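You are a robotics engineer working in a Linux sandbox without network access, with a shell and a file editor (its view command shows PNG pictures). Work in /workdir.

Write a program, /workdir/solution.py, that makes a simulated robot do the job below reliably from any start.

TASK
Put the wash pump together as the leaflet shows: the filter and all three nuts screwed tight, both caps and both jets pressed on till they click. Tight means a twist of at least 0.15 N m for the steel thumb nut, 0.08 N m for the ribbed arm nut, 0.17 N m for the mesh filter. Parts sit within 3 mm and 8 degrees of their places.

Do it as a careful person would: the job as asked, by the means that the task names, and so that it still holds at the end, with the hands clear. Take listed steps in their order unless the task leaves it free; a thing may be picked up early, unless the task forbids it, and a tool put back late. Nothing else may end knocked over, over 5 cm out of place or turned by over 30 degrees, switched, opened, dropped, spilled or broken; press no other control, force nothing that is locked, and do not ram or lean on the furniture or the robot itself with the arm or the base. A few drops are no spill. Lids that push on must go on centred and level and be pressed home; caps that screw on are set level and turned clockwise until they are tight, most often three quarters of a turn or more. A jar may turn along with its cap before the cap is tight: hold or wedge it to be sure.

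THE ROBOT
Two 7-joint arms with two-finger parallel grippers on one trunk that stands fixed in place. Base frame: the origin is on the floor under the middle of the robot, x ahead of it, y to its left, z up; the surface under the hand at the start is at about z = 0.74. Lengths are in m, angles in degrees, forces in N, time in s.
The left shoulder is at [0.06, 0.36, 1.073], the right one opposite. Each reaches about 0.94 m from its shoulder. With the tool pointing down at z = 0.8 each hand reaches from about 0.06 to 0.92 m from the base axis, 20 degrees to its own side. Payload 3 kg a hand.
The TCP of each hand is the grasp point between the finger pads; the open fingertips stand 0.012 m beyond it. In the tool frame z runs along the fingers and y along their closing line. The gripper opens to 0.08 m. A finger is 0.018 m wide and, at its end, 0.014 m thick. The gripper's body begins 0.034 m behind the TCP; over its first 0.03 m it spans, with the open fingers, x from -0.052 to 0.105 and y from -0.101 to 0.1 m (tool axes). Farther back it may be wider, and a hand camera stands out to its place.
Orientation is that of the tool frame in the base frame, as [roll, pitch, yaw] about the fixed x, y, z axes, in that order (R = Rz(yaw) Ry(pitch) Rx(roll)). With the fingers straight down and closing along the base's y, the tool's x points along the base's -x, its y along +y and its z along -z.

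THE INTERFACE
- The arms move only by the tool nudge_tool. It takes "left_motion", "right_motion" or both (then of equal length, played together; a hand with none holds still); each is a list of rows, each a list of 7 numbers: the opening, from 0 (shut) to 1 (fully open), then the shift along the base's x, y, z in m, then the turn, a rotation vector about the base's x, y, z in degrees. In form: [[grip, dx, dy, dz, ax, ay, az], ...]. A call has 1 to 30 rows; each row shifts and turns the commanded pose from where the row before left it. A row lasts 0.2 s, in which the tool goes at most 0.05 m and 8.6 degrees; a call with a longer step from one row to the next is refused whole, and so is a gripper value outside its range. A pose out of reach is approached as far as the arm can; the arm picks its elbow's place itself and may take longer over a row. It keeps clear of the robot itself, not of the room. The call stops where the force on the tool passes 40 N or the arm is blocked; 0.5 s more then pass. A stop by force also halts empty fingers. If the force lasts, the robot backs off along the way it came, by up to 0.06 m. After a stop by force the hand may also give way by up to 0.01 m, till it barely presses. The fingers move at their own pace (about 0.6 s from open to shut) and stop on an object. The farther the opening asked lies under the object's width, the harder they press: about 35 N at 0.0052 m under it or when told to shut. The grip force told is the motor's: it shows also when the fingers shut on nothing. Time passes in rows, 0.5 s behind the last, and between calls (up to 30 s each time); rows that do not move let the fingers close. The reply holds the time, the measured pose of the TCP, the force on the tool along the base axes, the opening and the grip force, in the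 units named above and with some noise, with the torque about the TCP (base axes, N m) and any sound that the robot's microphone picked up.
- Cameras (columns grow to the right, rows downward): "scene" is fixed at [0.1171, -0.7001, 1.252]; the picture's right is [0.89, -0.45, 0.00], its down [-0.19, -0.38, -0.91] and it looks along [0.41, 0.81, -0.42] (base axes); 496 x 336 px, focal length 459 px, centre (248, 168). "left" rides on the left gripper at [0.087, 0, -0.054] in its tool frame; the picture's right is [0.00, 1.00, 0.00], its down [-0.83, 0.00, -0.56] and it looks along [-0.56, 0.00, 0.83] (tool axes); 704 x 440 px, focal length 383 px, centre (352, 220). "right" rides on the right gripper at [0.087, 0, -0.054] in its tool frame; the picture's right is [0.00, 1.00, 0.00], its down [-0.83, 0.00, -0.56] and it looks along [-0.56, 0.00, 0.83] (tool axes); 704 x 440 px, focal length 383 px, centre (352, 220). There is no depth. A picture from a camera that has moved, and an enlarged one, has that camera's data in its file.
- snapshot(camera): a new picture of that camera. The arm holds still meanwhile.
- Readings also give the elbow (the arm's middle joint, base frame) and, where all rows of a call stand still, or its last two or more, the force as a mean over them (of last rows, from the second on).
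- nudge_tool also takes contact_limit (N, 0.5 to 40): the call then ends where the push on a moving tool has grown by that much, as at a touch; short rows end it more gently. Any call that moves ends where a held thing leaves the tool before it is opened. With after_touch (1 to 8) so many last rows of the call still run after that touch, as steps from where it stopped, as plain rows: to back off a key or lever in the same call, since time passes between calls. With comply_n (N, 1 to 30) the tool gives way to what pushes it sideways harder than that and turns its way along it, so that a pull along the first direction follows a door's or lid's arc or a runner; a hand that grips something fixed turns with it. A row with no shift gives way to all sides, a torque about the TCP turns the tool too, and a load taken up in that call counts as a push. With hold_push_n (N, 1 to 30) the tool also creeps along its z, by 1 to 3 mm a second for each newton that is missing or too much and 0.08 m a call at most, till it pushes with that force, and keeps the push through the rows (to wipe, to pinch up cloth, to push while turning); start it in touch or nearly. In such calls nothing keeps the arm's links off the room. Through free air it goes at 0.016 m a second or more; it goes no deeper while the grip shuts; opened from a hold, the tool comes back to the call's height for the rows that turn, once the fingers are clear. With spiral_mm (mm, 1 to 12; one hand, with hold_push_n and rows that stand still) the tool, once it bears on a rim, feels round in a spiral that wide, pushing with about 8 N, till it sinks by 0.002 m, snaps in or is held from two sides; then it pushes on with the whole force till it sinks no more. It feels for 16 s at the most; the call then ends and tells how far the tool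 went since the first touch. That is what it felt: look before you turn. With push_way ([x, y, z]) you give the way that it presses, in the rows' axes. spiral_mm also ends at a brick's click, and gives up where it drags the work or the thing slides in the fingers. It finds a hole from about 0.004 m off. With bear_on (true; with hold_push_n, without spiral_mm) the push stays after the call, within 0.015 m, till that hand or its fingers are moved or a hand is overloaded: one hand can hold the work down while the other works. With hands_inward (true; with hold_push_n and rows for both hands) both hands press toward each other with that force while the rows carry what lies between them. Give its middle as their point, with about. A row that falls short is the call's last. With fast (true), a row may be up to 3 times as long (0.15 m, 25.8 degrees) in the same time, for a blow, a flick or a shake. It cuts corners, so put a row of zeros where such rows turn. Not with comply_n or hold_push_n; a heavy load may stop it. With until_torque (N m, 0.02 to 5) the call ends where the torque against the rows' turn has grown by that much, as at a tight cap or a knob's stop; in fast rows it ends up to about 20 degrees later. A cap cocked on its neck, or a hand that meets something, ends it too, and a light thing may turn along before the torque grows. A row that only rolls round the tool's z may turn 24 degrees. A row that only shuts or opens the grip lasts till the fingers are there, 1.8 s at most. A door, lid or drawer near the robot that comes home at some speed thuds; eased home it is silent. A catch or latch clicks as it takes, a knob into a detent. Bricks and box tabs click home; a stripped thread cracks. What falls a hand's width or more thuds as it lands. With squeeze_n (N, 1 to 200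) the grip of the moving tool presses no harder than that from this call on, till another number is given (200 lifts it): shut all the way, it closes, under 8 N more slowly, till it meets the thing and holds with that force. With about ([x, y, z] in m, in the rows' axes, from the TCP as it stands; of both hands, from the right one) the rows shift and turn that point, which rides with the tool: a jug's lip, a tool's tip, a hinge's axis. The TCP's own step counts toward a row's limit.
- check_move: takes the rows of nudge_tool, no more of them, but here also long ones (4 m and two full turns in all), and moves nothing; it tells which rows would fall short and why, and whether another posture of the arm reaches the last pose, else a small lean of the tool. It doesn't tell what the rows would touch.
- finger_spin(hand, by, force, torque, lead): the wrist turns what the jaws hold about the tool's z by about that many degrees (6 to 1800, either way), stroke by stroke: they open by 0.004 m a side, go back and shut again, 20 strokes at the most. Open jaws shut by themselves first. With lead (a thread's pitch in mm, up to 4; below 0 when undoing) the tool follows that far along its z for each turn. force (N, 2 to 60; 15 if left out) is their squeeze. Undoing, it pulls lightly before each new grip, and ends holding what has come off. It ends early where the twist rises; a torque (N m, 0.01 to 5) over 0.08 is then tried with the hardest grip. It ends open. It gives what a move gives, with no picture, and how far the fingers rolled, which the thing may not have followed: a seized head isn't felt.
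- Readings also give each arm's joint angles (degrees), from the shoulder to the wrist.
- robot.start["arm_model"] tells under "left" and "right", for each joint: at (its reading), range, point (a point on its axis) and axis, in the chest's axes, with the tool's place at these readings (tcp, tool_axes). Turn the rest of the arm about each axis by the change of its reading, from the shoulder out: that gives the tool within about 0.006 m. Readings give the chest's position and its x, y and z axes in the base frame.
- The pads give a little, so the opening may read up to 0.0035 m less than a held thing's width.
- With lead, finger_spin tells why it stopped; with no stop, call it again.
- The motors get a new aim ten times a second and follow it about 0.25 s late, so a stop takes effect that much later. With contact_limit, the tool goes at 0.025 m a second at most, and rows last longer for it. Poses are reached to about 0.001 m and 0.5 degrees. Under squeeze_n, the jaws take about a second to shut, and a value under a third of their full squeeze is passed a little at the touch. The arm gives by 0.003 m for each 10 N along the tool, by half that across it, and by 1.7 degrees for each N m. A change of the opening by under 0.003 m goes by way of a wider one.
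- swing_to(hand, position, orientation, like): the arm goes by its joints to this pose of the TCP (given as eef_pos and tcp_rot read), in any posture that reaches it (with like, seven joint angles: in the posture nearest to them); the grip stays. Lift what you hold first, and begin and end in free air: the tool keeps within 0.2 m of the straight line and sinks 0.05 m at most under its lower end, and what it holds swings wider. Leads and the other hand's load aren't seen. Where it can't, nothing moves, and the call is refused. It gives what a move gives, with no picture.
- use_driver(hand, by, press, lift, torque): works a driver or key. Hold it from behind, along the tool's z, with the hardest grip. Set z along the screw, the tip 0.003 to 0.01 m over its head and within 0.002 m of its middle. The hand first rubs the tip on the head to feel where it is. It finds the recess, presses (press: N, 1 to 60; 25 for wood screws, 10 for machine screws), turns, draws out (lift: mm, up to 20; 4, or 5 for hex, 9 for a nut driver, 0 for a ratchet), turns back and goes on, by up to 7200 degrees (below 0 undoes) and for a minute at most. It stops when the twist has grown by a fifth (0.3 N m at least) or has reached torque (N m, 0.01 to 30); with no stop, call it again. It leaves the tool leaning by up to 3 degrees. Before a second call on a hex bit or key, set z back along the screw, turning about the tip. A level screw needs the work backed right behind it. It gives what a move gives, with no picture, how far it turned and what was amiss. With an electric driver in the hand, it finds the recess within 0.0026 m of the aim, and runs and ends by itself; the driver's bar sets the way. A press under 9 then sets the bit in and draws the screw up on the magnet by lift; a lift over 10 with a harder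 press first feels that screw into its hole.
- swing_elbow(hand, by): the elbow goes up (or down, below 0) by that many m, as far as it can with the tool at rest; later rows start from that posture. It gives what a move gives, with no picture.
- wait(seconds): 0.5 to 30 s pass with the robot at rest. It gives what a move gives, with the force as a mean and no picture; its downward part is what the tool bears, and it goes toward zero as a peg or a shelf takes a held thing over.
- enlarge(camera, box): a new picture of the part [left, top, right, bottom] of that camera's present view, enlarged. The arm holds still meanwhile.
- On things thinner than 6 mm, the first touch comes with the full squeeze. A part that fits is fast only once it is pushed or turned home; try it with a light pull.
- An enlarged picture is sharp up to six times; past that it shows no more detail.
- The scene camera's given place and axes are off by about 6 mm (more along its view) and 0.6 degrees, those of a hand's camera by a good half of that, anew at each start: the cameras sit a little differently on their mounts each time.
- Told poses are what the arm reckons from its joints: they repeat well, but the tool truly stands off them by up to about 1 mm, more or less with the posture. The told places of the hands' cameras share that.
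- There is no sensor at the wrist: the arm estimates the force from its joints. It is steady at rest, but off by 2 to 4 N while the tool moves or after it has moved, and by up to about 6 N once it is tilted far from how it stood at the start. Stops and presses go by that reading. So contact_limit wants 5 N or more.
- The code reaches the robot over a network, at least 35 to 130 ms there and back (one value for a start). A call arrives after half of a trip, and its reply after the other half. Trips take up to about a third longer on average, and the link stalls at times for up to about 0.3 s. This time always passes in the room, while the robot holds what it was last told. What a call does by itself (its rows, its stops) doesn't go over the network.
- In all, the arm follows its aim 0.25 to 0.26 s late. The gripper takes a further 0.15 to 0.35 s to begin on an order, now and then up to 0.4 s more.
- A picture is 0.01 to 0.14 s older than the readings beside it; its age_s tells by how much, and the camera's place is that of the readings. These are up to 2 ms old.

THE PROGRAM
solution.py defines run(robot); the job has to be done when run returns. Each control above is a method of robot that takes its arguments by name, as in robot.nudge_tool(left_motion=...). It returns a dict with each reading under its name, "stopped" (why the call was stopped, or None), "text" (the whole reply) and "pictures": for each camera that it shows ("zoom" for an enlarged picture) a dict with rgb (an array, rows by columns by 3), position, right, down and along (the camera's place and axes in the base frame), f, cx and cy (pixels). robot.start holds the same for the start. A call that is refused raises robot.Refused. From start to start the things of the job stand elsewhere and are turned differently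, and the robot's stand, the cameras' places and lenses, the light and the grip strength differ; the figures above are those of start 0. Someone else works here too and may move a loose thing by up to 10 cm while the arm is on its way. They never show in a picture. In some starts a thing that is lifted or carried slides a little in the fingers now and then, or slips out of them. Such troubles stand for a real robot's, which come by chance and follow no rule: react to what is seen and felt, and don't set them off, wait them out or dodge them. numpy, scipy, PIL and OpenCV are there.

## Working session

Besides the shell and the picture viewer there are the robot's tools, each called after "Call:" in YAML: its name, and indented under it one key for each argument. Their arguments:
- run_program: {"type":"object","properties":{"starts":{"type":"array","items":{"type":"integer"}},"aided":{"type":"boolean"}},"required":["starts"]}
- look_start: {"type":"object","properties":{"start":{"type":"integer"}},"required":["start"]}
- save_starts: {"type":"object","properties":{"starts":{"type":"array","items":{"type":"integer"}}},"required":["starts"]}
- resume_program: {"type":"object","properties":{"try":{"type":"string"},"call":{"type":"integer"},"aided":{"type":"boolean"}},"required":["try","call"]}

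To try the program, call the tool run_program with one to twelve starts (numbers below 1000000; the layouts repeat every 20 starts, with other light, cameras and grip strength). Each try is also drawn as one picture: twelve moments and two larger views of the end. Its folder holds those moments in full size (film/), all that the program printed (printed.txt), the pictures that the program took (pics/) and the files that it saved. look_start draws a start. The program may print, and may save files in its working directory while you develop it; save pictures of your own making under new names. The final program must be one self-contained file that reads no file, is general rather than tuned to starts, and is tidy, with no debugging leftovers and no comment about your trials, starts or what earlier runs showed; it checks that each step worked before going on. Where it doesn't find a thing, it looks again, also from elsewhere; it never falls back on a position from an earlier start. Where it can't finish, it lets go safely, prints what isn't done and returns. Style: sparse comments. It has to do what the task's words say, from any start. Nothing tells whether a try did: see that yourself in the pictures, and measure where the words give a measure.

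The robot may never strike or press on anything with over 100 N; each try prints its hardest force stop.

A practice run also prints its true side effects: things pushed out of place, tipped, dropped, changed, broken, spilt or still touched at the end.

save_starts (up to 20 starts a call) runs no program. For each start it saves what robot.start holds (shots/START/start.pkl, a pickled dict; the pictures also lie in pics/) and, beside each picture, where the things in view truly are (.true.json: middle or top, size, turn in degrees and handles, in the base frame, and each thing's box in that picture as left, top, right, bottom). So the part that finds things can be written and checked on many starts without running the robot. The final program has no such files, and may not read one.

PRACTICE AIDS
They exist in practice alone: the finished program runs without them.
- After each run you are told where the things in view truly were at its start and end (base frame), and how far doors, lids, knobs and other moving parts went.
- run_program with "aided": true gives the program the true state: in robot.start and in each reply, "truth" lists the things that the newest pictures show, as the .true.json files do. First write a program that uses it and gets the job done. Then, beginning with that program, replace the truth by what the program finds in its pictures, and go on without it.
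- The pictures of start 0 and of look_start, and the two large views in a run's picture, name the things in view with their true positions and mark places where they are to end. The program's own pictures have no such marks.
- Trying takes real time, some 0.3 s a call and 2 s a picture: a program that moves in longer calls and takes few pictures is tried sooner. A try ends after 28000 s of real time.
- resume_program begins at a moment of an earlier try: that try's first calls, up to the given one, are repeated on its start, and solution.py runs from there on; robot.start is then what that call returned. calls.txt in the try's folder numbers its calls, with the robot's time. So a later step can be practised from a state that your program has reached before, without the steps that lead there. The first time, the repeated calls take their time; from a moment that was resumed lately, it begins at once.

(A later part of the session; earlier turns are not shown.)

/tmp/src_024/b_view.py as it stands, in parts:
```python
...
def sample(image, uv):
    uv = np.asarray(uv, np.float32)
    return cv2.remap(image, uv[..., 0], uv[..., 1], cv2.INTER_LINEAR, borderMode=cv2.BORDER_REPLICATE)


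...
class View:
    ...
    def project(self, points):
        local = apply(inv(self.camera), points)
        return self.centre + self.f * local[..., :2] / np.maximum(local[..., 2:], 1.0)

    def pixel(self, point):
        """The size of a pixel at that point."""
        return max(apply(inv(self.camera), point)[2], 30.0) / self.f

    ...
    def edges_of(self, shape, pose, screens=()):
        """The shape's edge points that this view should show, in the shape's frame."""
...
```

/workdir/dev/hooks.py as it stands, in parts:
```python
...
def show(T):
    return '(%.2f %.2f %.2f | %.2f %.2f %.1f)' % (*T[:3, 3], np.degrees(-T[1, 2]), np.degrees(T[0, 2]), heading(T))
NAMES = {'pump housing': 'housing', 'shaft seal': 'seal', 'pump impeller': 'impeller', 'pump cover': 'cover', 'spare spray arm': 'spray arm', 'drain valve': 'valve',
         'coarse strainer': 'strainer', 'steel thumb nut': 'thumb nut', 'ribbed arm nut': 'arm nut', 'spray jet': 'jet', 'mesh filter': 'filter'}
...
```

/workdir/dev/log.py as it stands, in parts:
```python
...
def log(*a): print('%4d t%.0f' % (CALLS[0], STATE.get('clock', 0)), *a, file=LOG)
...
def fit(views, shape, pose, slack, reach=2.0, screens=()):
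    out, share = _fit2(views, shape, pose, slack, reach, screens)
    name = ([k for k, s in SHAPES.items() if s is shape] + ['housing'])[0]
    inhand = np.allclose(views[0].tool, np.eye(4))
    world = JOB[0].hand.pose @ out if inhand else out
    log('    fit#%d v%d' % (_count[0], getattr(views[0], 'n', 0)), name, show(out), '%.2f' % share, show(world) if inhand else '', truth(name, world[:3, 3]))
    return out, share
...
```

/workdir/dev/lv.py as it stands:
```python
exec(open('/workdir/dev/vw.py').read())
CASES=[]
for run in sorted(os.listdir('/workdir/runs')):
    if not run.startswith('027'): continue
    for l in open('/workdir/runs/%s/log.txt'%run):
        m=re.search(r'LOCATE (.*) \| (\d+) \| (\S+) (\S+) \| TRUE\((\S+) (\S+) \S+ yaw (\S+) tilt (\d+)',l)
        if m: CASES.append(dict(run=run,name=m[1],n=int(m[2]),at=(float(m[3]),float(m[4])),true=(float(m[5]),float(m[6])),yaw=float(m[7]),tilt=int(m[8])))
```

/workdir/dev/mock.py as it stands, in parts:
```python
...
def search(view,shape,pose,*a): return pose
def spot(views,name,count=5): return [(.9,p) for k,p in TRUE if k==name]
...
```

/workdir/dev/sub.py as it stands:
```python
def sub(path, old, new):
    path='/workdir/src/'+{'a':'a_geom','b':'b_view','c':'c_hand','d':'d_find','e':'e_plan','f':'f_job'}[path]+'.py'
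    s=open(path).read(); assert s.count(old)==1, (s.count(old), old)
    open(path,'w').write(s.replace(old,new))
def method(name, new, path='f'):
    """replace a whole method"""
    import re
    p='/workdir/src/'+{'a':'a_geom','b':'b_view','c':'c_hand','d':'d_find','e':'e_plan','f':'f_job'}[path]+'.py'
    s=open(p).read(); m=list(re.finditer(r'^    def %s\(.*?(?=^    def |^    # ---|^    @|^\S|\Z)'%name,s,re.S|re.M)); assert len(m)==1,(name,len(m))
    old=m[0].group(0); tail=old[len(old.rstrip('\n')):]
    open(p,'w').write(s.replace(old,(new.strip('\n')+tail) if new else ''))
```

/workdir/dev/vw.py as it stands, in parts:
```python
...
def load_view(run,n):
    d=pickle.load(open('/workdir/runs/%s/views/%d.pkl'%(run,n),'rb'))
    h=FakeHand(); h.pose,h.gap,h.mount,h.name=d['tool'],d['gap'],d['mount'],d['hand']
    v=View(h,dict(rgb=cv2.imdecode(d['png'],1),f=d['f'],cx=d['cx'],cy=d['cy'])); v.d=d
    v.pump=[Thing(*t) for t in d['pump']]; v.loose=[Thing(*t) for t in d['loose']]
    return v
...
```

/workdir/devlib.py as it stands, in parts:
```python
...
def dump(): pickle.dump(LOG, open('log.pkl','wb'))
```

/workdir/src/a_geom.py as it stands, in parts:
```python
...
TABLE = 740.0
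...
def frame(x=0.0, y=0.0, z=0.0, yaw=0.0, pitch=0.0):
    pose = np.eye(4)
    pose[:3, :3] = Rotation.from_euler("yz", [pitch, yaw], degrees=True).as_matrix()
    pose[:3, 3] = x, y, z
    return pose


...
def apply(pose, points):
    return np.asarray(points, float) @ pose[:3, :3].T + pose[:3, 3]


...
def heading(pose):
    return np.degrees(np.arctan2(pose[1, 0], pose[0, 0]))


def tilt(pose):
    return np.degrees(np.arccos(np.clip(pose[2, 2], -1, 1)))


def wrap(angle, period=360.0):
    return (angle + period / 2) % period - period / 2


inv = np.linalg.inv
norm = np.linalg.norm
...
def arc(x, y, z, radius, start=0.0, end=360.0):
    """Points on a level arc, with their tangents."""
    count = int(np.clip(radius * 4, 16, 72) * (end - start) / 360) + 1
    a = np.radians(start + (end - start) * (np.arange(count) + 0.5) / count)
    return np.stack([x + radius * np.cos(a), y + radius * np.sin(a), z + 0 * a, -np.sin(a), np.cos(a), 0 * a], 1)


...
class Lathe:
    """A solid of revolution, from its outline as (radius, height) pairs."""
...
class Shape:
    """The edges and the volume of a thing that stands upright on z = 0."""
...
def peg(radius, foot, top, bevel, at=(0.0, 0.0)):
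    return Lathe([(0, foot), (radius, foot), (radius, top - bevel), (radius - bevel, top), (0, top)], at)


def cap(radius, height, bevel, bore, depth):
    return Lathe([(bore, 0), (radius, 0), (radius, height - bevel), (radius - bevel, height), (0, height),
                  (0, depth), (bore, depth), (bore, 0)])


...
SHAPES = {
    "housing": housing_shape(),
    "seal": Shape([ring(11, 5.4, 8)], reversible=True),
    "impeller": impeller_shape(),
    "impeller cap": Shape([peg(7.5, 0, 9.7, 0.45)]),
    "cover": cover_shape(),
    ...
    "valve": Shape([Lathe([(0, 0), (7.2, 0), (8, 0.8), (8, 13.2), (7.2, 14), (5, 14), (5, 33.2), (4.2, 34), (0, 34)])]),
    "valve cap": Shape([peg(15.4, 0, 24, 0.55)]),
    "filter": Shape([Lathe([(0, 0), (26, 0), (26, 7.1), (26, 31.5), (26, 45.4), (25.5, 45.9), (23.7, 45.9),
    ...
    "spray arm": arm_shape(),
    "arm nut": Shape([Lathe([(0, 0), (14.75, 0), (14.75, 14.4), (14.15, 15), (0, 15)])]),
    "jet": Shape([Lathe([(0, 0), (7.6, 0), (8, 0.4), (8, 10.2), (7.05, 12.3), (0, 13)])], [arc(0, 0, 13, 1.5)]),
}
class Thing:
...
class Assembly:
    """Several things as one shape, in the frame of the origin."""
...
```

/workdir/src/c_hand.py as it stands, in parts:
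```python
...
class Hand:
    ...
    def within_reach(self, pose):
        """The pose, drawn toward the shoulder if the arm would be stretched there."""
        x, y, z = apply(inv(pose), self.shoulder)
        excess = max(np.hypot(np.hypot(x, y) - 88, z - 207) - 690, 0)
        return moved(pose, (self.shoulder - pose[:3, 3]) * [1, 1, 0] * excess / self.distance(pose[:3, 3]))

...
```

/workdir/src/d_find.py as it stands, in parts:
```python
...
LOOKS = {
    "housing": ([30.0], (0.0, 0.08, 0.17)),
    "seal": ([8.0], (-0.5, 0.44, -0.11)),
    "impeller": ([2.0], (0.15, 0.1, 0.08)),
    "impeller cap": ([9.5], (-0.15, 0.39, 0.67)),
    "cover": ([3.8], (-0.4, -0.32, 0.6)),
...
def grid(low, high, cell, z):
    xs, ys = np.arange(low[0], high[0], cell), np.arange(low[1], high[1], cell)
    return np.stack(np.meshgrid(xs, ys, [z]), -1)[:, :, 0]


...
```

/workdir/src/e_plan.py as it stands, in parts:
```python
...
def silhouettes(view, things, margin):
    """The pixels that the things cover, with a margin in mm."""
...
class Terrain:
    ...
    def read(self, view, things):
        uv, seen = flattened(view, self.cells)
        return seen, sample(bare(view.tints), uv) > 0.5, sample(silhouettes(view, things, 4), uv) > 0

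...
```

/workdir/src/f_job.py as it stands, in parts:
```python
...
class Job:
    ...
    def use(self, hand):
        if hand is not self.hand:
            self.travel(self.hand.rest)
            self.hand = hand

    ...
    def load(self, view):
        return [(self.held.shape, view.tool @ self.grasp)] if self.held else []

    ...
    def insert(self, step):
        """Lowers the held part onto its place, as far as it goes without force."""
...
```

View /tmp/m.png

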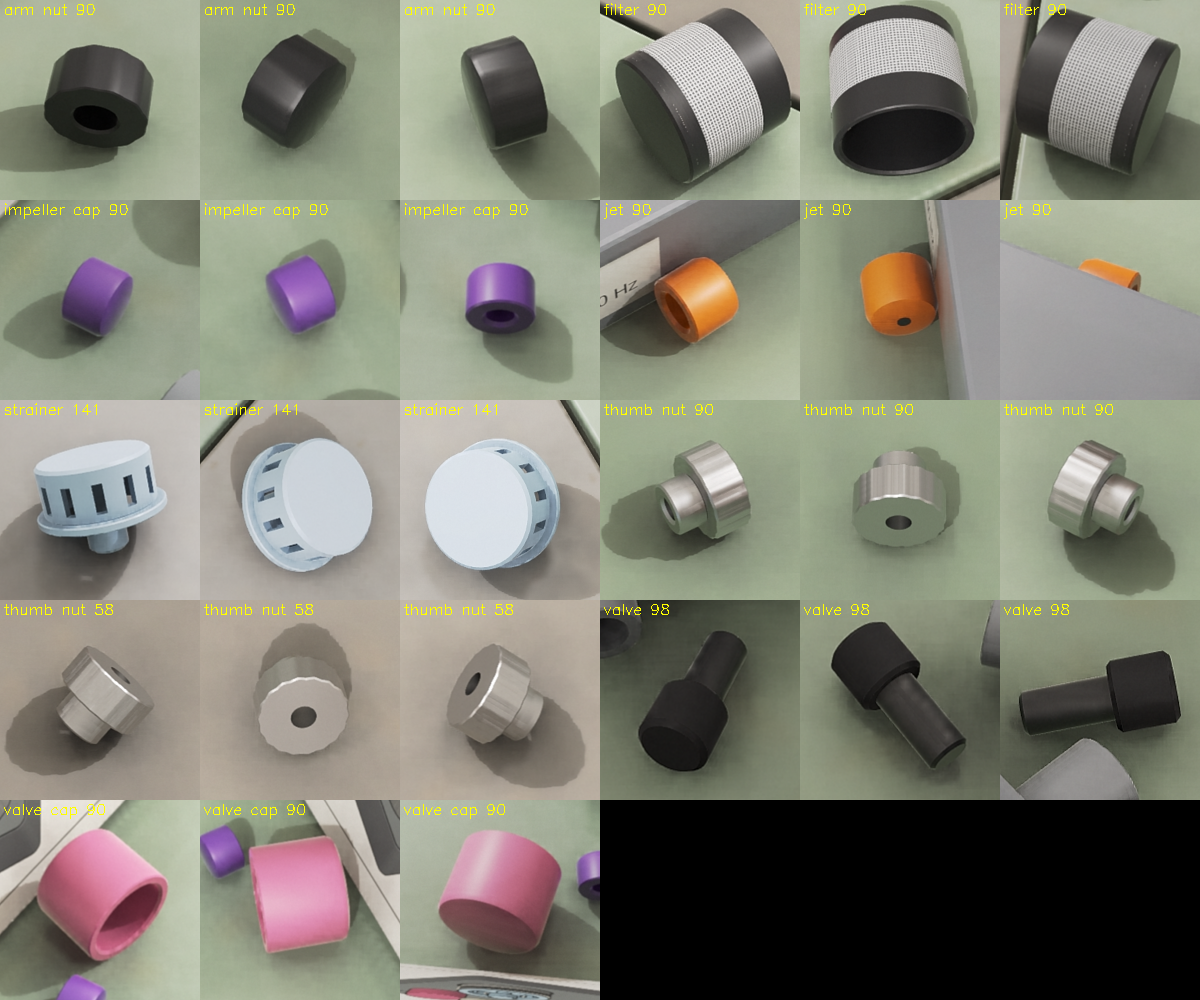

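```bash
cd /workdir && export OPENBLAS_NUM_THREADS=1 && python3 - <<'E'
import sys; sys.path.insert(0,'/workdir/dev')
from sub import *
sub('a','''    return Lathe([(bore, 0), (radius, 0), (radius, height - bevel), (radius - bevel, height), (0, height),
                  (0, depth), (bore, depth), (bore, 0)])
''','''    return Lathe([(bore + 0.8, 0), (radius, 0), (radius, height - bevel), (radius - bevel, height), (0, height),
                  (0, depth), (bore, depth), (bore, 0.8), (bore + 0.8, 0)])
''')
sub('a','''Shape([peg(7.5, 0, 9.7, 0.45)])''','''Shape([cap(7.5, 9.7, 0.45, 3.3, 7)])''')
sub('a','''Shape([peg(15.4, 0, 24, 0.55)])''','''Shape([cap(15.4, 24, 0.55, 12.3, 21)])''')
sub('a','''Shape([Lathe([(0, 0), (14.75, 0), (14.75, 14.4), (14.15, 15), (0, 15)])])''','''Shape([cap(14.75, 15, 0.6, 6.3, 12)])''')
sub('a','''Shape([Lathe([(0, 0), (7.6, 0), (8, 0.4), (8, 10.2), (7.05, 12.3), (0, 13)])], [arc(0, 0, 13, 1.5)]),''',
 '''Shape([Lathe([(5.5, 0), (7.6, 0), (8, 0.4), (8, 10.2), (7.05, 12.3), (0, 13), (0, 8), (4.7, 8), (4.7, 0.8),
                         (5.5, 0)])], [arc(0, 0, 13, 1.5)]),''')
sub('c','''        """The pose, drawn toward the shoulder if the arm would be stretched there."""
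        x, y, z = apply(inv(pose), self.shoulder)
        excess = max(np.hypot(np.hypot(x, y) - 88, z - 207) - 690, 0)
''','''        """The pose, shifted if the arm would be stretched or folded up there."""
        x, y, z = apply(inv(pose), self.shoulder)
        to_wrist = np.hypot(np.hypot(x, y) - 88, z - 207)
        excess = to_wrist - np.clip(to_wrist, 240, 690)
''')
open('/workdir/src/d_find.py','a').write('''

def resting_pose(views, part, screens):
    """Tries each way in which the part can lie. Returns its place on the table and its pose there, or None."""
    matches = []
    for rest in part.shape.rests:
        shape, lying = Assembly([(part.shape, rest)], frame()), 5 < tilt(rest) < 170
        for view in views:
            start = search(view, shape, part.pose, 18, range(0, 360, 12) if lying else [0], screens)
            for turn in (0, 180)[:1 + lying]:
                place, share = fit(views, shape, start @ frame(yaw=turn), (3, 3, 0.7, 1, 1, 8 * lying), 2.5, screens)
                count = sum(len(view.edges_of(shape, place, screens)) for view in views)
                matches.append(((share - 0.3) * np.sqrt(count), share, place, rest))
    return matches
''')
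E
cat > dev/lv2.py <<'E'
exec(open('/workdir/dev/lv.py').read())
import time
rng=np.random.default_rng(0); OUT=[]
half=int(sys.argv[1])
for i,c in enumerate(CASES):
    off=rng.uniform(-8,8,2)
    if i%2!=half or SHAPES[c['name']].period>=180: continue
    views=[load_view(c['run'],c['n']-k) for k in (2,1,0)]
    part=Thing(c['name'],frame(*(np.array(c['true'])+off),TABLE)); t=time.time()
    M=resting_pose(views,part,views[0].pump)
    M.sort(key=lambda m:-m[0]); best=[]
    for s,share,place,rest in M:
        key=(round(tilt(rest)),round(heading(place)) if 5<tilt(rest)<170 else 0)
        if not any(b[0][0]==key[0] and abs(wrap(b[0][1]-key[1]))<30 for b in best): best.append((key,s,share,norm(place[:2,3]-c['true'])))
    ok=abs(best[0][0][0]-c['tilt'])<10 or SHAPES[c['name']].reversible and c['tilt']==180 and best[0][0][0]==0
    print('%2d'%i,'ok ' if ok else 'BAD',c['name'][:9].ljust(9),c['tilt'],int(c['yaw']),' | '.join('%s %.1f %.2f d%.1f'%b for b in best[:3]),'%.0fs'%(time.time()-t),flush=True)
    OUT.append((i,M))
pickle.dump(OUT,open('/tmp/lv%d.pkl'%half,'wb'))
E
python3 dev/lv2.py 0 > /tmp/l0 & python3 dev/lv2.py 1 > /tmp/l1; wait; cat /tmp/l0 /tmp/l1 | sort -k3
```

```text
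23 ok  arm nut   0 -158 (0, 0) 6.4 0.59 d0.4 | (180, 0) 1.5 0.36 d0.4 | (90, 75) -3.2 0.15 d4.5 1s
38 ok  arm nut   0 -6 (0, 0) 8.1 0.66 d0.4 | (180, 0) 3.1 0.44 d0.4 | (90, 93) -3.5 0.15 d6.8 1s
51 ok  arm nut   180 28 (180, 0) 6.5 0.58 d0.0 | (0, 0) 5.5 0.54 d0.1 | (90, -146) -3.3 0.15 d3.4 2s
11 ok  arm nut   90 31 (90, 120) 4.1 0.49 d1.2 | (90, -60) 3.2 0.44 d1.5 | (0, 0) -2.0 0.21 d7.3 1s
48 ok  filter    0 -69 (0, 0) 14.6 0.68 d0.4 | (180, 0) 6.6 0.54 d0.4 | (90, 107) -0.8 0.27 d3.3 2s
34 ok  filter    0 -70 (0, 0) 14.5 0.68 d0.3 | (180, 0) 7.6 0.58 d0.5 | (90, 109) -1.4 0.26 d3.8 2s
 8 ok  filter    90 -21 (90, 69) 8.7 0.58 d1.0 | (90, -111) 7.3 0.52 d0.9 | (180, 0) -1.1 0.26 d3.6 2s
 1 ok  impeller  0 -116 (0, 0) 5.7 0.45 d0.8 | (146, 36) -1.1 0.25 d1.9 | (180, 0) -1.3 0.23 d9.4 3s
15 ok  impeller  0 -165 (0, 0) 3.6 0.39 d0.1 | (180, 0) -1.7 0.21 d9.9 | (146, -130) -2.4 0.19 d2.2 3s
43 ok  impeller  0 -61 (0, 0) 6.8 0.71 d0.5 | (180, 0) 1.3 0.38 d0.5 | (90, -167) -0.9 0.24 d0.8 1s
42 ok  impeller  0 -76 (0, 0) 3.7 0.40 d0.5 | (180, 0) -1.6 0.22 d10.7 | (146, 83) -2.0 0.21 d4.1 3s
27 ok  impeller  0 33 (0, 0) 3.9 0.40 d0.7 | (146, -86) -0.6 0.27 d3.3 | (146, 96) -1.2 0.25 d3.7 3s
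28 ok  impeller  90 -159 (90, -68) 5.0 0.60 d1.4 | (90, 111) 3.7 0.53 d1.4 | (0, 0) 0.7 0.34 d1.7 2s
16 ok  impeller  90 97 (90, -173) 4.9 0.59 d0.4 | (90, 6) 3.8 0.53 d0.4 | (180, 0) 0.9 0.35 d0.2 1s
53 ok  jet       0 -114 (0, 0) 6.9 0.68 d1.8 | (173, 0) 1.0 0.35 d2.3 | (180, 0) 0.6 0.33 d2.4 2s
25 ok  jet       0 -131 (0, 0) 7.4 0.71 d0.2 | (180, 0) 2.9 0.44 d0.2 | (173, 0) 1.5 0.37 d0.3 2s
39 ok  jet       0 123 (0, 0) 6.7 0.67 d0.1 | (173, 0) 1.2 0.36 d0.4 | (180, 0) 1.0 0.35 d1.5 2s
52 ok  jet       0 13 (0, 0) 9.1 0.81 d0.9 | (180, 0) 2.7 0.42 d1.0 | (90, 120) -0.0 0.30 d0.3 2s
12 ok  jet       180 147 (180, 0) 6.9 0.62 d0.3 | (173, 0) 5.4 0.55 d0.4 | (0, 0) 2.8 0.45 d0.3 2s
24 ok  jet       180 180 (180, 0) 9.1 0.72 d0.4 | (173, 0) 5.7 0.56 d0.4 | (0, 0) 3.6 0.50 d0.4 2s
13 ok  jet       90 -177 (90, 93) 7.6 0.74 d0.3 | (90, -81) 1.6 0.39 d1.7 | (173, 0) 0.5 0.33 d1.1 1s
40 ok  jet       90 -35 (90, 55) 7.1 0.66 d0.5 | (90, -122) 0.9 0.34 d1.3 | (180, 0) 0.4 0.32 d1.1 2s
26 ok  seal      0 -93 (0, 0) 6.7 0.59 d0.4 | (90, -105) -2.0 0.20 d1.4 | (90, 73) -2.4 0.18 d2.5 1s
14 ok  seal      180 -169 (0, 0) 12.7 0.85 d0.4 | (90, 153) -2.7 0.17 d6.0 | (90, -67) -2.8 0.16 d4.1 1s
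41 ok  seal      180 125 (0, 0) 11.8 0.81 d0.3 | (90, 38) -2.1 0.19 d1.6 | (90, -145) -2.6 0.17 d0.7 2s
 0 ok  seal      180 151 (0, 0) 11.9 0.81 d0.4 | (90, 45) -2.0 0.20 d2.3 | (90, 169) -2.0 0.20 d1.8 1s
21 ok  strainer  0 -114 (0, 0) 11.2 0.61 d0.4 | (180, 0) -1.3 0.25 d8.3 | (141, 166) -2.3 0.21 d2.6 3s
 9 ok  strainer  0 -48 (0, 0) 16.5 0.75 d0.3 | (180, 0) -1.1 0.26 d6.0 | (141, 50) -1.3 0.25 d4.9 3s
35 ok  strainer  0 24 (0, 0) 11.2 0.61 d0.5 | (180, 0) -1.8 0.23 d10.8 | (141, 179) -2.6 0.20 d2.8 3s
49 ok  strainer  141 -115 (141, -66) 9.8 0.66 d1.0 | (180, 0) 0.2 0.31 d3.5 | (141, 103) -3.0 0.18 d0.5 3s
50 ok  thrust ri 0 -142 (0, 0) 12.7 0.75 d0.5 | (90, 74) -3.2 0.17 d1.8 | (90, -64) -3.7 0.15 d2.0 1s
36 ok  thrust ri 0 26 (0, 0) 9.7 0.65 d0.4 | (90, 159) -2.8 0.18 d0.8 | (90, 51) -3.0 0.17 d0.9 1s
22 ok  thrust ri 180 146 (0, 0) 11.4 0.71 d0.5 | (90, -44) -3.0 0.17 d0.9 | (90, 55) -3.2 0.17 d1.1 1s
30 ok  thumb nut 0 -159 (0, 0) 6.2 0.59 d0.5 | (180, 0) -1.7 0.22 d5.3 | (59, 86) -2.6 0.18 d8.4 3s
45 ok  thumb nut 180 -176 (180, 0) 6.8 0.62 d0.4 | (0, 0) -1.1 0.25 d5.6 | (59, 155) -1.5 0.23 d2.5 3s
18 ok  thumb nut 180 134 (180, 0) 4.1 0.49 d0.5 | (0, 0) -0.9 0.26 d5.2 | (59, 46) -2.1 0.20 d3.9 3s
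31 ok  thumb nut 58 -172 (59, -98) 7.1 0.62 d0.2 | (90, 168) -1.5 0.23 d2.9 | (0, 0) -1.8 0.22 d2.9 3s
 5 ok  thumb nut 58 176 (59, 62) 5.3 0.54 d0.7 | (0, 0) -1.5 0.23 d8.3 | (180, 0) -1.8 0.22 d6.8 2s
44 ok  thumb nut 58 42 (59, -160) 7.5 0.65 d0.9 | (90, -69) -1.6 0.23 d1.6 | (180, 0) -1.6 0.23 d2.8 3s
17 ok  thumb nut 58 80 (59, 108) 6.1 0.57 d0.8 | (90, -90) -1.8 0.22 d15.3 | (90, 109) -2.0 0.21 d5.3 3s
 4 ok  thumb nut 90 -6 (90, 83) 5.9 0.57 d0.3 | (0, 0) -1.1 0.25 d1.5 | (59, -6) -1.1 0.24 d3.6 2s
 6 ok  valve     98 -44 (99, -34) 6.7 0.62 d0.7 | (90, -34) 5.1 0.54 d0.4 | (90, 163) -2.2 0.20 d1.1 3s
19 ok  valve     98 -68 (99, 30) 6.6 0.61 d0.4 | (90, 31) 3.9 0.48 d0.9 | (90, -142) -2.8 0.17 d1.4 3s
46 ok  valve     98 16 (99, -77) 7.5 0.65 d0.4 | (90, -77) 3.5 0.46 d0.9 | (90, 96) -2.1 0.20 d2.3 2s
32 ok  valve     98 48 (99, -38) 7.2 0.64 d1.0 | (90, -38) 4.0 0.49 d1.5 | (180, 0) -1.9 0.20 d7.4 3s
 7 ok  valve cap 0 -32 (0, 0) 10.0 0.72 d0.3 | (180, 0) 2.0 0.37 d0.2 | (90, 130) -1.9 0.22 d3.2 2s
33 ok  valve cap 0 174 (0, 0) 10.4 0.74 d1.0 | (180, 0) 2.0 0.37 d1.0 | (90, 118) -1.9 0.22 d1.5 1s
47 ok  valve cap 180 161 (180, 0) 10.4 0.68 d1.3 | (0, 0) 7.4 0.61 d1.4 | (90, -94) -0.5 0.28 d4.3 2s
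20 ok  valve cap 90 78 (90, 168) 7.2 0.58 d0.5 | (90, -12) 5.2 0.52 d0.4 | (0, 0) -1.8 0.22 d2.7 1s
 2 BAD impeller  180 4 (0, 0) 6.6 0.70 d0.5 | (180, 0) 6.3 0.66 d0.5 | (90, 54) -0.0 0.30 d1.6 1s
```

```bash
cd /workdir && export OPENBLAS_NUM_THREADS=1 && python3 - <<'E'
exec(open('/workdir/dev/lv.py').read())
R=dict(pickle.load(open('/tmp/lv0.pkl','rb'))+pickle.load(open('/tmp/lv1.pkl','rb')))
import matplotlib; matplotlib.use('Agg'); import matplotlib.pyplot as plt
fig,ax=plt.subplots(5,1,figsize=(11,9))
for a,i in zip(ax,(2,51,12,24,47)):
    c=CASES[i]; s,share,place,rest=max([m for m in R[i] if tilt(m[3])>178],key=lambda m:m[0]); pose=place@rest; sh=SHAPES[c['name']]
    rs=np.arange(1.5,sh.radius+1,.05)
    for z in (0,.8):
        tot=0
        for k in (2,1,0):
            v=load_view(c['run'],c['n']-k); an=np.radians(np.arange(0,360,5))
            P=np.stack([rs[:,None]*np.cos(an),rs[:,None]*np.sin(an),0*rs[:,None]*an+z],-1)
            im=sample(v.image,v.project(apply(pose,P))); tot=tot+np.sqrt(norm(np.gradient(im,axis=0),axis=2)).mean(1)
        a.plot(rs,tot,label='z%.1f'%z)
    a.set_title(c['name'],fontsize=8); a.set_xticks(np.arange(2,sh.radius+1,.5)); a.tick_params(labelsize=6); a.grid()
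plt.tight_layout(); plt.savefig('/tmp/m.png',dpi=80)
E
```

```text
Traceback (most recent call last):
  File "<stdin>", line 3, in <module>
ModuleNotFoundError: No module named 'matplotlib'
```

View /tmp/m.png

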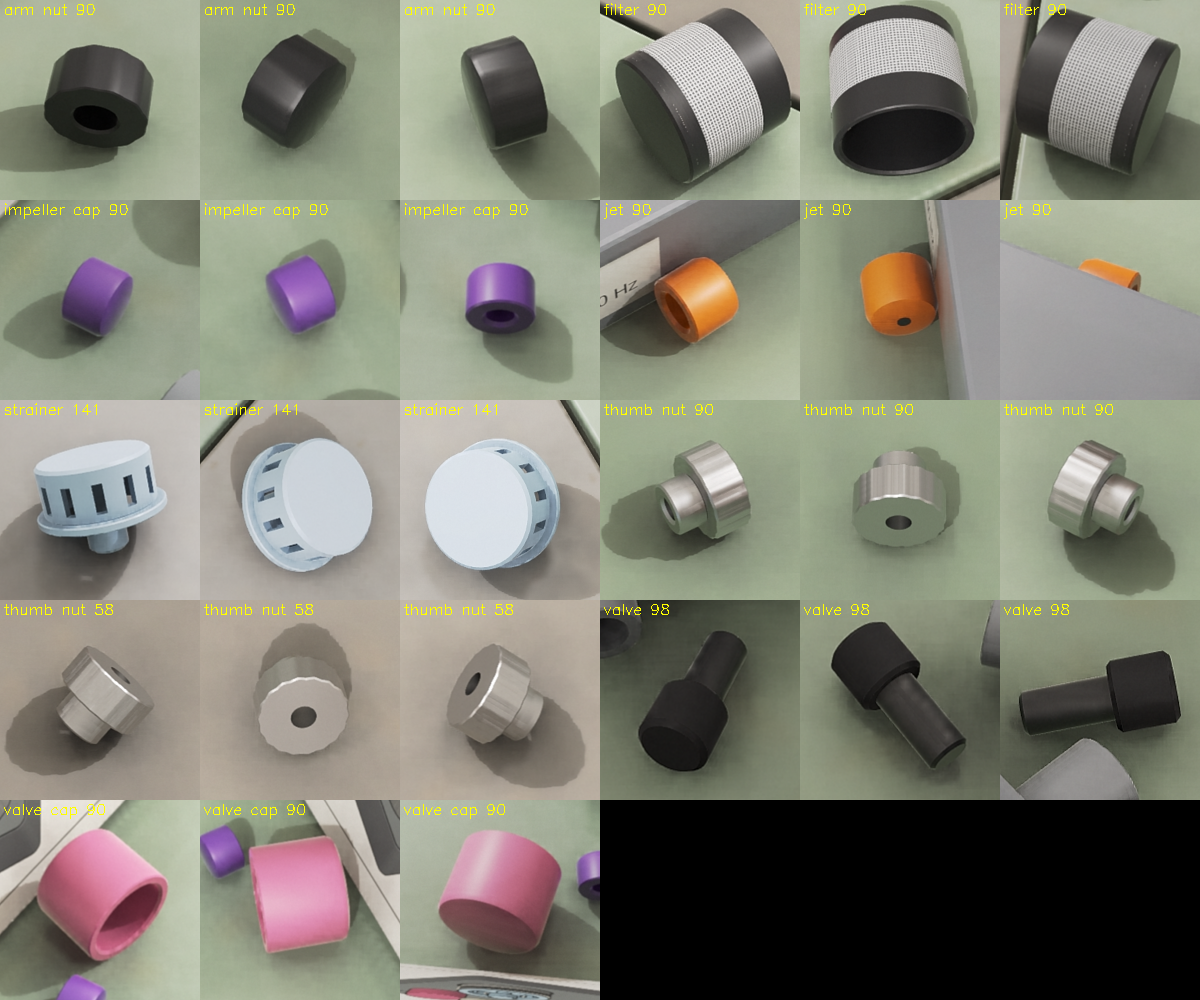

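```bash
cd /workdir && export OPENBLAS_NUM_THREADS=1 && python3 - <<'E'
exec(open('/workdir/dev/lv.py').read())
R=dict(pickle.load(open('/tmp/lv0.pkl','rb'))+pickle.load(open('/tmp/lv1.pkl','rb')))
for i in (2,51,12,24,47):
    c=CASES[i]; s,share,place,rest=max([m for m in R[i] if tilt(m[3])>178],key=lambda m:m[0]); pose=place@rest; sh=SHAPES[c['name']]
    rs=np.arange(1.5,sh.radius+1,.05); print(c['name'], show(pose))
    for z in (0,.4,.8):
        tot=0
        for k in (2,1,0):
            v=load_view(c['run'],c['n']-k); an=np.radians(np.arange(0,360,5))
            P=np.stack([rs[:,None]*np.cos(an),rs[:,None]*np.sin(an),0*rs[:,None]*an+z],-1)
            im=sample(v.image,v.project(apply(pose,P))); tot=tot+np.sqrt(norm(np.gradient(im,axis=0),axis=2)).mean(1)
        print('  z',z,[(round(rs[j],2),round(float(tot[j]),1)) for j in range(3,len(rs)-3) if tot[j]==tot[j-3:j+4].max() and tot[j]>1.6])
ims=[]
for i in (2,51,47):
    c=CASES[i]; s,share,place,rest=max([m for m in R[i] if tilt(m[3])>178],key=lambda m:m[0]); v=load_view(c['run'],c['n']); sh=SHAPES[c['name']]
    u,w=v.project(place[None,:3,3]+[0,0,sh.height/2])[0]; s=int(sh.radius*1.5/v.pixel(place[:3,3]))
    im=cv2.resize(cv2.getRectSubPix(v.rgb,(2*s,2*s),(float(u),float(w))),(400,400),interpolation=cv2.INTER_CUBIC)
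    im=np.uint8(255*(im/255.)**.6)
    e=v.edges_of(sh,place@rest)
    for p in (v.project(apply(place@rest,e[:,:3]))-[u,w])*200/s+199.5: cv2.circle(im,(int(p[0]*16),int(p[1]*16)),14,(0,255,0),-1,cv2.LINE_AA,4)
    ims.append(im[::-1,::-1,::-1])
cv2.imwrite('/tmp/m.png',np.hstack(ims))
E
```

```text
impeller cap (459.77 265.41 749.60 | -0.95 -0.47 -180.0)
  z 0 [(np.float64(1.8), 1.9), (np.float64(3.15), 5.9), (np.float64(3.95), 6.1), (np.float64(7.45), 7.8)]
  z 0.4 [(np.float64(2.05), 1.9), (np.float64(3.15), 8.5), (np.float64(3.9), 4.0), (np.float64(7.55), 7.8)]
  z 0.8 [(np.float64(3.15), 9.1), (np.float64(4.35), 2.9), (np.float64(7.6), 6.3)]
arm nut (480.99 -319.13 755.47 | -0.66 0.02 180.0)
  z 0 [(np.float64(5.9), 4.6), (np.float64(7.05), 5.4), (np.float64(14.5), 6.9)]
  z 0.4 [(np.float64(6.25), 6.2), (np.float64(14.7), 7.3)]
  z 0.8 [(np.float64(6.3), 7.3), (np.float64(14.75), 6.8)]
jet (801.70 138.20 753.02 | -0.13 0.89 180.0)
  z 0 [(np.float64(4.1), 4.9), (np.float64(5.1), 5.9), (np.float64(8.05), 6.1)]
  z 0.4 [(np.float64(2.45), 2.1), (np.float64(3.15), 2.3), (np.float64(4.75), 6.2), (np.float64(7.95), 7.0)]
  z 0.8 [(np.float64(2.25), 2.0), (np.float64(4.65), 7.3), (np.float64(5.9), 3.2), (np.float64(8.0), 6.4)]
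jet (596.98 -153.39 752.73 | 0.17 0.06 -180.0)
  z 0 [(np.float64(2.3), 1.9), (np.float64(4.3), 5.4), (np.float64(5.25), 6.5), (np.float64(7.8), 6.6)]
  z 0.4 [(np.float64(2.15), 2.0), (np.float64(2.5), 2.0), (np.float64(3.1), 2.2), (np.float64(4.65), 7.3), (np.float64(8.0), 7.4)]
  z 0.8 [(np.float64(2.1), 2.1), (np.float64(2.7), 2.0), (np.float64(4.6), 8.5), (np.float64(8.0), 6.8)]
valve cap (832.09 -386.49 763.42 | -0.40 0.13 180.0)
  z 0 [(np.float64(3.3), 1.6), (np.float64(9.45), 1.9), (np.float64(9.75), 2.0), (np.float64(12.35), 6.7), (np.float64(13.0), 6.8), (np.float64(15.4), 6.2)]
  z 0.4 [(np.float64(9.5), 1.9), (np.float64(12.2), 8.7), (np.float64(15.45), 6.3)]
  z 0.8 [(np.float64(2.7), 1.6), (np.float64(9.8), 1.9), (np.float64(12.25), 9.8), (np.float64(13.25), 3.9), (np.float64(15.45), 5.9)]
```

View /tmp/m.png

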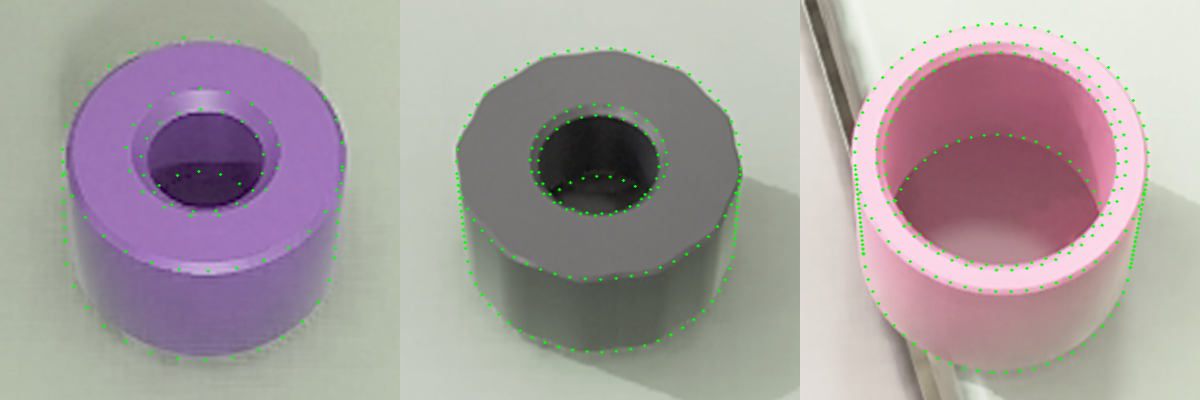

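```bash
cd /workdir && export OPENBLAS_NUM_THREADS=1 && python3 - <<'E'
import sys; sys.path.insert(0,'/workdir/dev')
from sub import *
sub('a','''    return Lathe([(bore + 0.8, 0), (radius, 0), (radius, height - bevel), (radius - bevel, height), (0, height),
                  (0, depth), (bore, depth), (bore, 0.8), (bore + 0.8, 0)])
''','''    return Lathe([(bore + 0.8, 0), (radius - 0.4, 0), (radius, 0.4), (radius, height - bevel), (radius - bevel, height),
                  (0, height), (0, depth), (bore, depth), (bore, 0.8), (bore + 0.8, 0)])
''')
sub('a','0.45, 3.3, 7)','0.45, 3.15, 6)')
sub('a','0.55, 12.3, 21)','0.55, 12.25, 21)')
sub('a','''(5.5, 0), (7.6, 0), (8, 0.4), (8, 10.2), (7.05, 12.3), (0, 13), (0, 8), (4.7, 8), (4.7, 0.8),
                         (5.5, 0)]''','''(5.3, 0), (7.6, 0), (8, 0.4), (8, 10.2), (7.05, 12.3), (0, 13), (0, 8), (4.6, 8), (4.6, 0.7),
                         (5.3, 0)]''')
sub('d','(share - 0.3) * np.sqrt(count)','(share - 0.25) * count')
E
python3 dev/lv2.py 0 > /tmp/l0 & python3 dev/lv2.py 1 > /tmp/l1; wait; cat /tmp/l0 /tmp/l1 | sort -k3 | grep -v "seal\|thrust\|thumb\|strainer" | cut -c1-110
```

```text
23 ok  arm nut   0 -158 (0, 0) 178.8 0.61 d0.4 | (180, 0) 116.7 0.42 d0.5 | (90, 95) -54.0 0.15 d4.7 1s
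38 ok  arm nut   0 -6 (0, 0) 203.8 0.66 d0.4 | (180, 0) 143.5 0.46 d0.4 | (90, -60) -54.3 0.15 d4.9 1s
51 ok  arm nut   180 28 (180, 0) 258.8 0.62 d0.1 | (0, 0) 171.8 0.59 d0.2 | (90, -10) -39.1 0.18 d3.7 1s
11 ok  arm nut   90 31 (90, 120) 132.8 0.49 d1.4 | (90, -59) 96.8 0.42 d1.4 | (0, 0) -24.0 0.20 d5.9 1s
48 ok  filter    0 -69 (0, 0) 631.5 0.68 d0.4 | (180, 0) 215.0 0.54 d0.4 | (90, 107) 26.3 0.27 d3.3 1s
34 ok  filter    0 -70 (0, 0) 628.0 0.68 d0.3 | (180, 0) 241.0 0.58 d0.5 | (90, 109) 7.0 0.26 d3.8 2s
 8 ok  filter    90 -21 (90, 69) 322.1 0.58 d1.0 | (90, -111) 296.5 0.52 d0.9 | (180, 0) 7.2 0.26 d3.6 2s
 1 ok  impeller  0 -116 (0, 0) 289.5 0.45 d0.8 | (146, 36) -1.0 0.25 d1.9 | (146, -72) -5.5 0.24 d3.1 3s
15 ok  impeller  0 -165 (0, 0) 207.6 0.39 d0.1 | (180, 0) -14.0 0.21 d9.9 | (146, -130) -28.5 0.19 d2.2 3s
43 ok  impeller  0 -61 (0, 0) 150.5 0.81 d0.5 | (180, 0) 123.7 0.57 d0.5 | (90, 16) 1.5 0.25 d0.9 1s
42 ok  impeller  0 -76 (0, 0) 212.2 0.40 d0.5 | (180, 0) -12.3 0.22 d10.7 | (146, 83) -20.0 0.21 d4.1 2s
27 ok  impeller  0 33 (0, 0) 221.2 0.40 d0.7 | (146, -86) 11.2 0.27 d3.3 | (146, 96) -1.7 0.25 d3.7 2s
 2 ok  impeller  180 4 (180, 0) 180.7 0.71 d0.6 | (0, 0) 124.5 0.71 d0.5 | (90, 53) 13.8 0.29 d1.6 1s
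28 ok  impeller  90 -159 (90, -69) 118.7 0.61 d1.4 | (90, 111) 109.1 0.60 d1.4 | (0, 0) 30.1 0.36 d1.3 1s
16 ok  impeller  90 97 (90, 7) 125.5 0.65 d0.4 | (90, -173) 119.6 0.61 d0.5 | (0, 0) 36.6 0.39 d0.1 1s
53 ok  jet       0 -114 (0, 0) 143.0 0.68 d1.8 | (173, 0) 37.7 0.33 d2.3 | (180, 0) 35.2 0.33 d2.2 1s
25 ok  jet       0 -131 (0, 0) 148.7 0.71 d0.2 | (180, 0) 84.6 0.43 d0.2 | (173, 0) 46.0 0.35 d0.3 1s
39 ok  jet       0 123 (0, 0) 140.8 0.67 d0.1 | (180, 0) 47.2 0.36 d1.3 | (173, 0) 15.0 0.28 d0.3 1s
52 ok  jet       0 13 (0, 0) 180.0 0.81 d0.9 | (180, 0) 91.0 0.44 d1.0 | (90, 120) 19.5 0.30 d0.3 1s
12 ok  jet       180 147 (180, 0) 187.5 0.66 d0.3 | (173, 0) 133.7 0.54 d0.4 | (0, 0) 68.2 0.45 d0.3 2s
24 ok  jet       180 180 (180, 0) 214.5 0.71 d0.4 | (173, 0) 155.0 0.58 d0.4 | (0, 0) 81.0 0.50 d0.4 1s
13 ok  jet       90 -177 (90, 93) 146.8 0.74 d0.4 | (90, -81) 45.0 0.40 d1.6 | (180, 0) 25.0 0.32 d1.0 1s
40 ok  jet       90 -35 (90, 55) 157.0 0.66 d0.5 | (90, -122) 40.0 0.36 d1.4 | (180, 0) 31.1 0.32 d1.1 1s
 6 ok  valve     98 -44 (99, -34) 166.5 0.62 d0.7 | (90, -34) 133.3 0.54 d0.4 | (90, 163) -25.1 0.20 d1.1 2s
19 ok  valve     98 -68 (99, 30) 165.0 0.61 d0.4 | (90, 31) 108.0 0.48 d0.9 | (90, -142) -36.7 0.17 d1.4 2s
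46 ok  valve     98 16 (99, -77) 185.3 0.65 d0.4 | (90, -77) 97.9 0.46 d0.9 | (90, 96) -22.2 0.20 d2.3 2s
32 ok  valve     98 48 (99, -38) 177.8 0.64 d1.0 | (90, -38) 108.3 0.49 d1.5 | (180, 0) -19.0 0.20 d7.4 2s
 7 ok  valve cap 0 -32 (0, 0) 289.2 0.76 d0.3 | (180, 0) 223.5 0.49 d0.2 | (90, 129) -20.7 0.22 d3.3 1s
33 ok  valve cap 0 174 (0, 0) 278.5 0.74 d1.1 | (180, 0) 176.5 0.44 d1.1 | (90, 118) -28.5 0.21 d1.5 1s
47 ok  valve cap 180 161 (180, 0) 388.5 0.66 d1.3 | (0, 0) 228.5 0.65 d1.3 | (90, -94) 3.7 0.26 d4.5 1s
20 ok  valve cap 90 78 (90, 168) 248.8 0.59 d0.5 | (90, -11) 192.0 0.54 d0.5 | (0, 0) -8.5 0.24 d2.7 1s
```

```bash
cd /workdir && export OPENBLAS_NUM_THREADS=1 && python3 - <<'E'
import sys; sys.path.insert(0,'/workdir/dev')
from sub import *
sub('a','''    return Lathe([(bore + 0.8, 0), (radius - 0.4, 0), (radius, 0.4), (radius, height - bevel), (radius - bevel, height),
                  (0, height), (0, depth), (bore, depth), (bore, 0.8), (bore + 0.8, 0)])
''','''    body = Lathe([(bore + 0.8, 0), (radius - 0.4, 0), (radius, 0.4), (radius, height - bevel), (radius - bevel, height),
                  (0, height), (0, depth), (bore, depth), (bore, 0.8), (bore + 0.8, 0)])
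    # The mouth counts several times: it alone tells the two ends apart.
    return Shape([body], [arc(0, 0, 0.8, bore), arc(0, 0, 0, bore + 0.8)] * 3)
''')
sub('a','Shape([cap(7.5, 9.7, 0.45, 3.15, 6)])','cap(7.5, 9.7, 0.45, 3.15, 6)')
sub('a','Shape([cap(15.4, 24, 0.55, 12.25, 21)])','cap(15.4, 24, 0.55, 12.25, 21)')
sub('a','Shape([cap(14.75, 15, 0.6, 6.3, 12)])','cap(14.75, 15, 0.6, 6.3, 12)')
sub('d','(share - 0.25) * count','(share - 0.28) * count')
E
python3 dev/lv2.py 0 > /tmp/l0 & python3 dev/lv2.py 1 > /tmp/l1; wait; cat /tmp/l0 /tmp/l1 | sort -k3 | grep "BAD\|arm nut\|valve cap\|impeller\|filter" | cut -c1-100; python3 - <<'E'
exec(open('/workdir/dev/lv.py').read())
c=CASES[16]; print(heading(load_view(c['run'],c['n']).tool)+180)
E
```

```text
23 ok  arm nut   0 -158 (0, 0) 163.7 0.61 d0.4 | (180, 0) -28.2 0.26 d0.4 | (90, -103) -67.4 0.20 d8
38 ok  arm nut   0 -6 (0, 0) 188.7 0.66 d0.4 | (180, 0) 37.1 0.31 d0.4 | (90, 12) -83.2 0.16 d10.6 1
51 ok  arm nut   180 28 (180, 0) 424.4 0.64 d0.1 | (0, 0) 156.7 0.59 d0.2 | (90, -172) -87.5 0.17 d1
11 ok  arm nut   90 31 (90, 120) 203.1 0.57 d1.4 | (90, -57) 58.5 0.35 d1.1 | (0, 0) -39.1 0.20 d5.9
48 ok  filter    0 -69 (0, 0) 587.8 0.68 d0.4 | (180, 0) 193.0 0.54 d0.4 | (90, 107) -6.2 0.27 d3.3 
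34 ok  filter    0 -70 (0, 0) 584.2 0.68 d0.3 | (180, 0) 219.0 0.58 d0.5 | (90, 109) -25.6 0.26 d3.8
 8 ok  filter    90 -21 (90, 69) 292.6 0.58 d1.0 | (90, -111) 263.9 0.52 d0.9 | (180, 0) -14.7 0.26 
 1 ok  impeller  0 -116 (0, 0) 246.1 0.45 d0.8 | (146, 36) -15.6 0.25 d1.9 | (180, 0) -18.4 0.23 d9.
15 ok  impeller  0 -165 (0, 0) 164.3 0.39 d0.1 | (180, 0) -25.4 0.21 d9.9 | (146, -130) -43.1 0.19 d
43 ok  impeller  0 -61 (0, 0) 142.4 0.81 d0.5 | (180, 0) 38.4 0.34 d0.5 | (90, -148) 8.2 0.30 d3.7 1
42 ok  impeller  0 -76 (0, 0) 168.8 0.40 d0.5 | (180, 0) -23.8 0.22 d10.7 | (146, 83) -34.8 0.21 d4.
27 ok  impeller  0 33 (0, 0) 177.8 0.40 d0.7 | (146, -86) -3.8 0.27 d3.3 | (146, 96) -16.6 0.25 d3.7
 2 ok  impeller  180 4 (180, 0) 321.4 0.74 d0.6 | (0, 0) 116.4 0.71 d0.5 | (90, 83) 26.9 0.34 d1.8 1
28 ok  impeller  90 -159 (90, -68) 172.9 0.64 d1.2 | (90, 112) 91.6 0.51 d1.5 | (0, 0) 22.0 0.36 d1.
16 ok  impeller  90 97 (90, 7) 156.1 0.67 d0.4 | (90, -173) 104.3 0.50 d0.4 | (0, 0) 28.5 0.39 d0.1 
 7 ok  valve cap 0 -32 (0, 0) 272.1 0.76 d0.3 | (90, 132) -40.3 0.24 d4.3 | (90, 22) -80.6 0.19 d3.9
33 ok  valve cap 0 174 (0, 0) 261.4 0.74 d1.1 | (90, -120) -32.5 0.25 d3.1 | (180, 0) -40.5 0.26 d1.
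47 ok  valve cap 180 161 (180, 0) 738.8 0.68 d1.2 | (0, 0) 211.4 0.65 d1.3 | (90, -95) 2.1 0.28 d4.3
20 ok  valve cap 90 78 (90, 168) 441.5 0.65 d0.5 | (90, -11) 140.0 0.43 d0.3 | (0, 0) -25.6 0.24 d2.
7.599999999999994
```

```bash
cd /workdir && export OPENBLAS_NUM_THREADS=1 && cat > dev/lv3.py <<'E'
exec(open('/workdir/dev/vw.py').read())
if len(sys.argv)>2: exec(open(sys.argv[2]).read())
for run in [['027_start71','027_start62'],['027_start65','027_start68']][int(sys.argv[1])]:
    n=int(re.search(r'LASTVIEW (\d+)',open('/workdir/runs/%s/log.txt'%run).read())[1])
    V=[load_view(run,k) for k in range(n-5,n+1)]
    T={}
    for v in V:
        for t in v.d['truth']: T[(t['name'],*np.round(t['centre'][:2],2))]=t
        v.masked=silhouettes(v,v.pump,1)
    T=[(NAMES.get(t['name'],t['name']),np.array(t['centre'][:2])*1000,t['tilt']) for t in T.values()]
    for name in LOOKS:
        if name in('housing','cover','spray arm'): continue
        F=sorted([(s,p) for g in (V[:3],V[3:]) for s,p in spot(g,name)],key=lambda f:-f[0])
        out=''
        for nm,c,tl in T:
            if nm==name:
                m=[(s,norm(p[:2,3]-c)) for s,p in F if norm(p[:2,3]-c)<22]
                out+=' tilt%3d %s'%(tl,'%.2f d%2.0f'%m[0] if m else '  MISS  ')
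        false=[(s,p) for s,p in F if all(norm(p[:2,3]-c)>22+(30 if nm in('cover','spray arm') else 0) for nm,c,tl in T)]
        print(run[-2:],name.ljust(12),out.ljust(36),'false %.2f (%.0f %.0f)'%(false[0][0],*false[0][1][:2,3]) if false else '',flush=True)
E
python3 dev/lv3.py 0 > /tmp/l0 & python3 dev/lv3.py 1 > /tmp/l1; wait; cat /tmp/l0 /tmp/l1 | sort -k2
```

```text
65 arm nut       tilt  0 0.64 d 1                    false 0.14 (399 374)
68 arm nut       tilt  0 0.83 d 1                    false 0.15 (445 418)
62 arm nut       tilt 90 0.36 d 1                    false 0.14 (645 -450)
71 arm nut       tilt180 0.67 d 1                    false 0.16 (449 324)
65 filter        tilt  0 0.28 d 1                    false 0.09 (342 -289)
71 filter        tilt  0 0.64 d 1                    false 0.05 (806 -159)
68 filter        tilt  0 0.72 d 1                    false 0.18 (654 -173)
62 filter        tilt 90 0.18 d 5                    false 0.16 (680 -120)
62 impeller      tilt  0 0.34 d 2                    false 0.12 (878 362)
65 impeller      tilt  0 0.51 d 1                    false 0.30 (558 345)
68 impeller      tilt  0 0.62 d 1                    false 0.29 (606 395)
71 impeller      tilt  0 0.76 d 1                    false 0.33 (704 315)
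71 impeller cap  tilt  0 0.76 d 1                    false 0.01 (872 -65)
65 impeller cap  tilt 90 0.41 d 2                    false 0.02 (995 -175)
68 impeller cap  tilt 90 0.47 d 1                    false 0.01 (872 -65)
62 impeller cap  tilt180 0.69 d 2                    false 0.01 (851 -28)
71 jet           tilt  0 0.66 d 1 tilt  0 0.45 d 3   false 0.07 (924 51)
62 jet           tilt 90 0.22 d 3 tilt180 0.22 d 1   false 0.03 (732 -399)
68 jet           tilt 90 0.62 d 2 tilt  0 0.13 d 2   false 0.05 (918 165)
65 jet           tilt180 0.46 d 1 tilt  0 0.59 d 1   false 0.04 (421 460)
68 seal          tilt  0 0.92 d 1                    false 0.04 (688 476)
65 seal          tilt180 0.80 d 1                    false 0.05 (394 464)
62 seal          tilt180 0.84 d 1                    false 0.06 (864 -485)
71 seal          tilt180 0.86 d 1                    false 0.06 (445 415)
65 strainer      tilt  0 0.89 d 1                    false 0.17 (548 337)
62 strainer      tilt  0 0.90 d 1                    false 0.12 (599 490)
68 strainer      tilt  0 1.04 d 0                    false 0.19 (601 385)
71 strainer      tilt141 0.05 d 9                    false 0.15 (602 285)
68 thrust ring   tilt  0 0.82 d 1                    false 0.18 (525 430)
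62 thrust ring   tilt  0 0.84 d 1                    false 0.01 (390 277)
71 thrust ring   tilt  0 0.92 d 2                    false 0.19 (526 329)
65 thrust ring   tilt180 0.79 d 1                    false 0.14 (475 380)
65 thumb nut     tilt 58 0.25 d 2 tilt180   MISS     false 0.38 (459 -134)
68 thumb nut     tilt 58 0.34 d 5 tilt 90 0.22 d 1   false 0.42 (444 -143)
62 thumb nut     tilt 90 0.20 d 2 tilt 58   MISS     false 0.42 (366 266)
71 thumb nut     tilt180 0.51 d 2 tilt 58   MISS     false 0.36 (352 -27)
62 valve         tilt 98 0.09 d 6                    false 0.11 (650 -166)
71 valve         tilt 98 0.10 d10                    false 0.19 (450 321)
65 valve         tilt 98 0.11 d14                    false 0.22 (396 367)
68 valve         tilt 98 0.12 d 3                    false 0.16 (444 415)
62 valve cap     tilt  0 0.83 d 1                    false 0.01 (991 166)
68 valve cap     tilt  0 0.84 d 1                    false 0.11 (704 171)
65 valve cap     tilt 90 0.28 d 3                    false 0.03 (830 -63)
71 valve cap     tilt180 0.14 d 3                    false 0.04 (810 -373)
```

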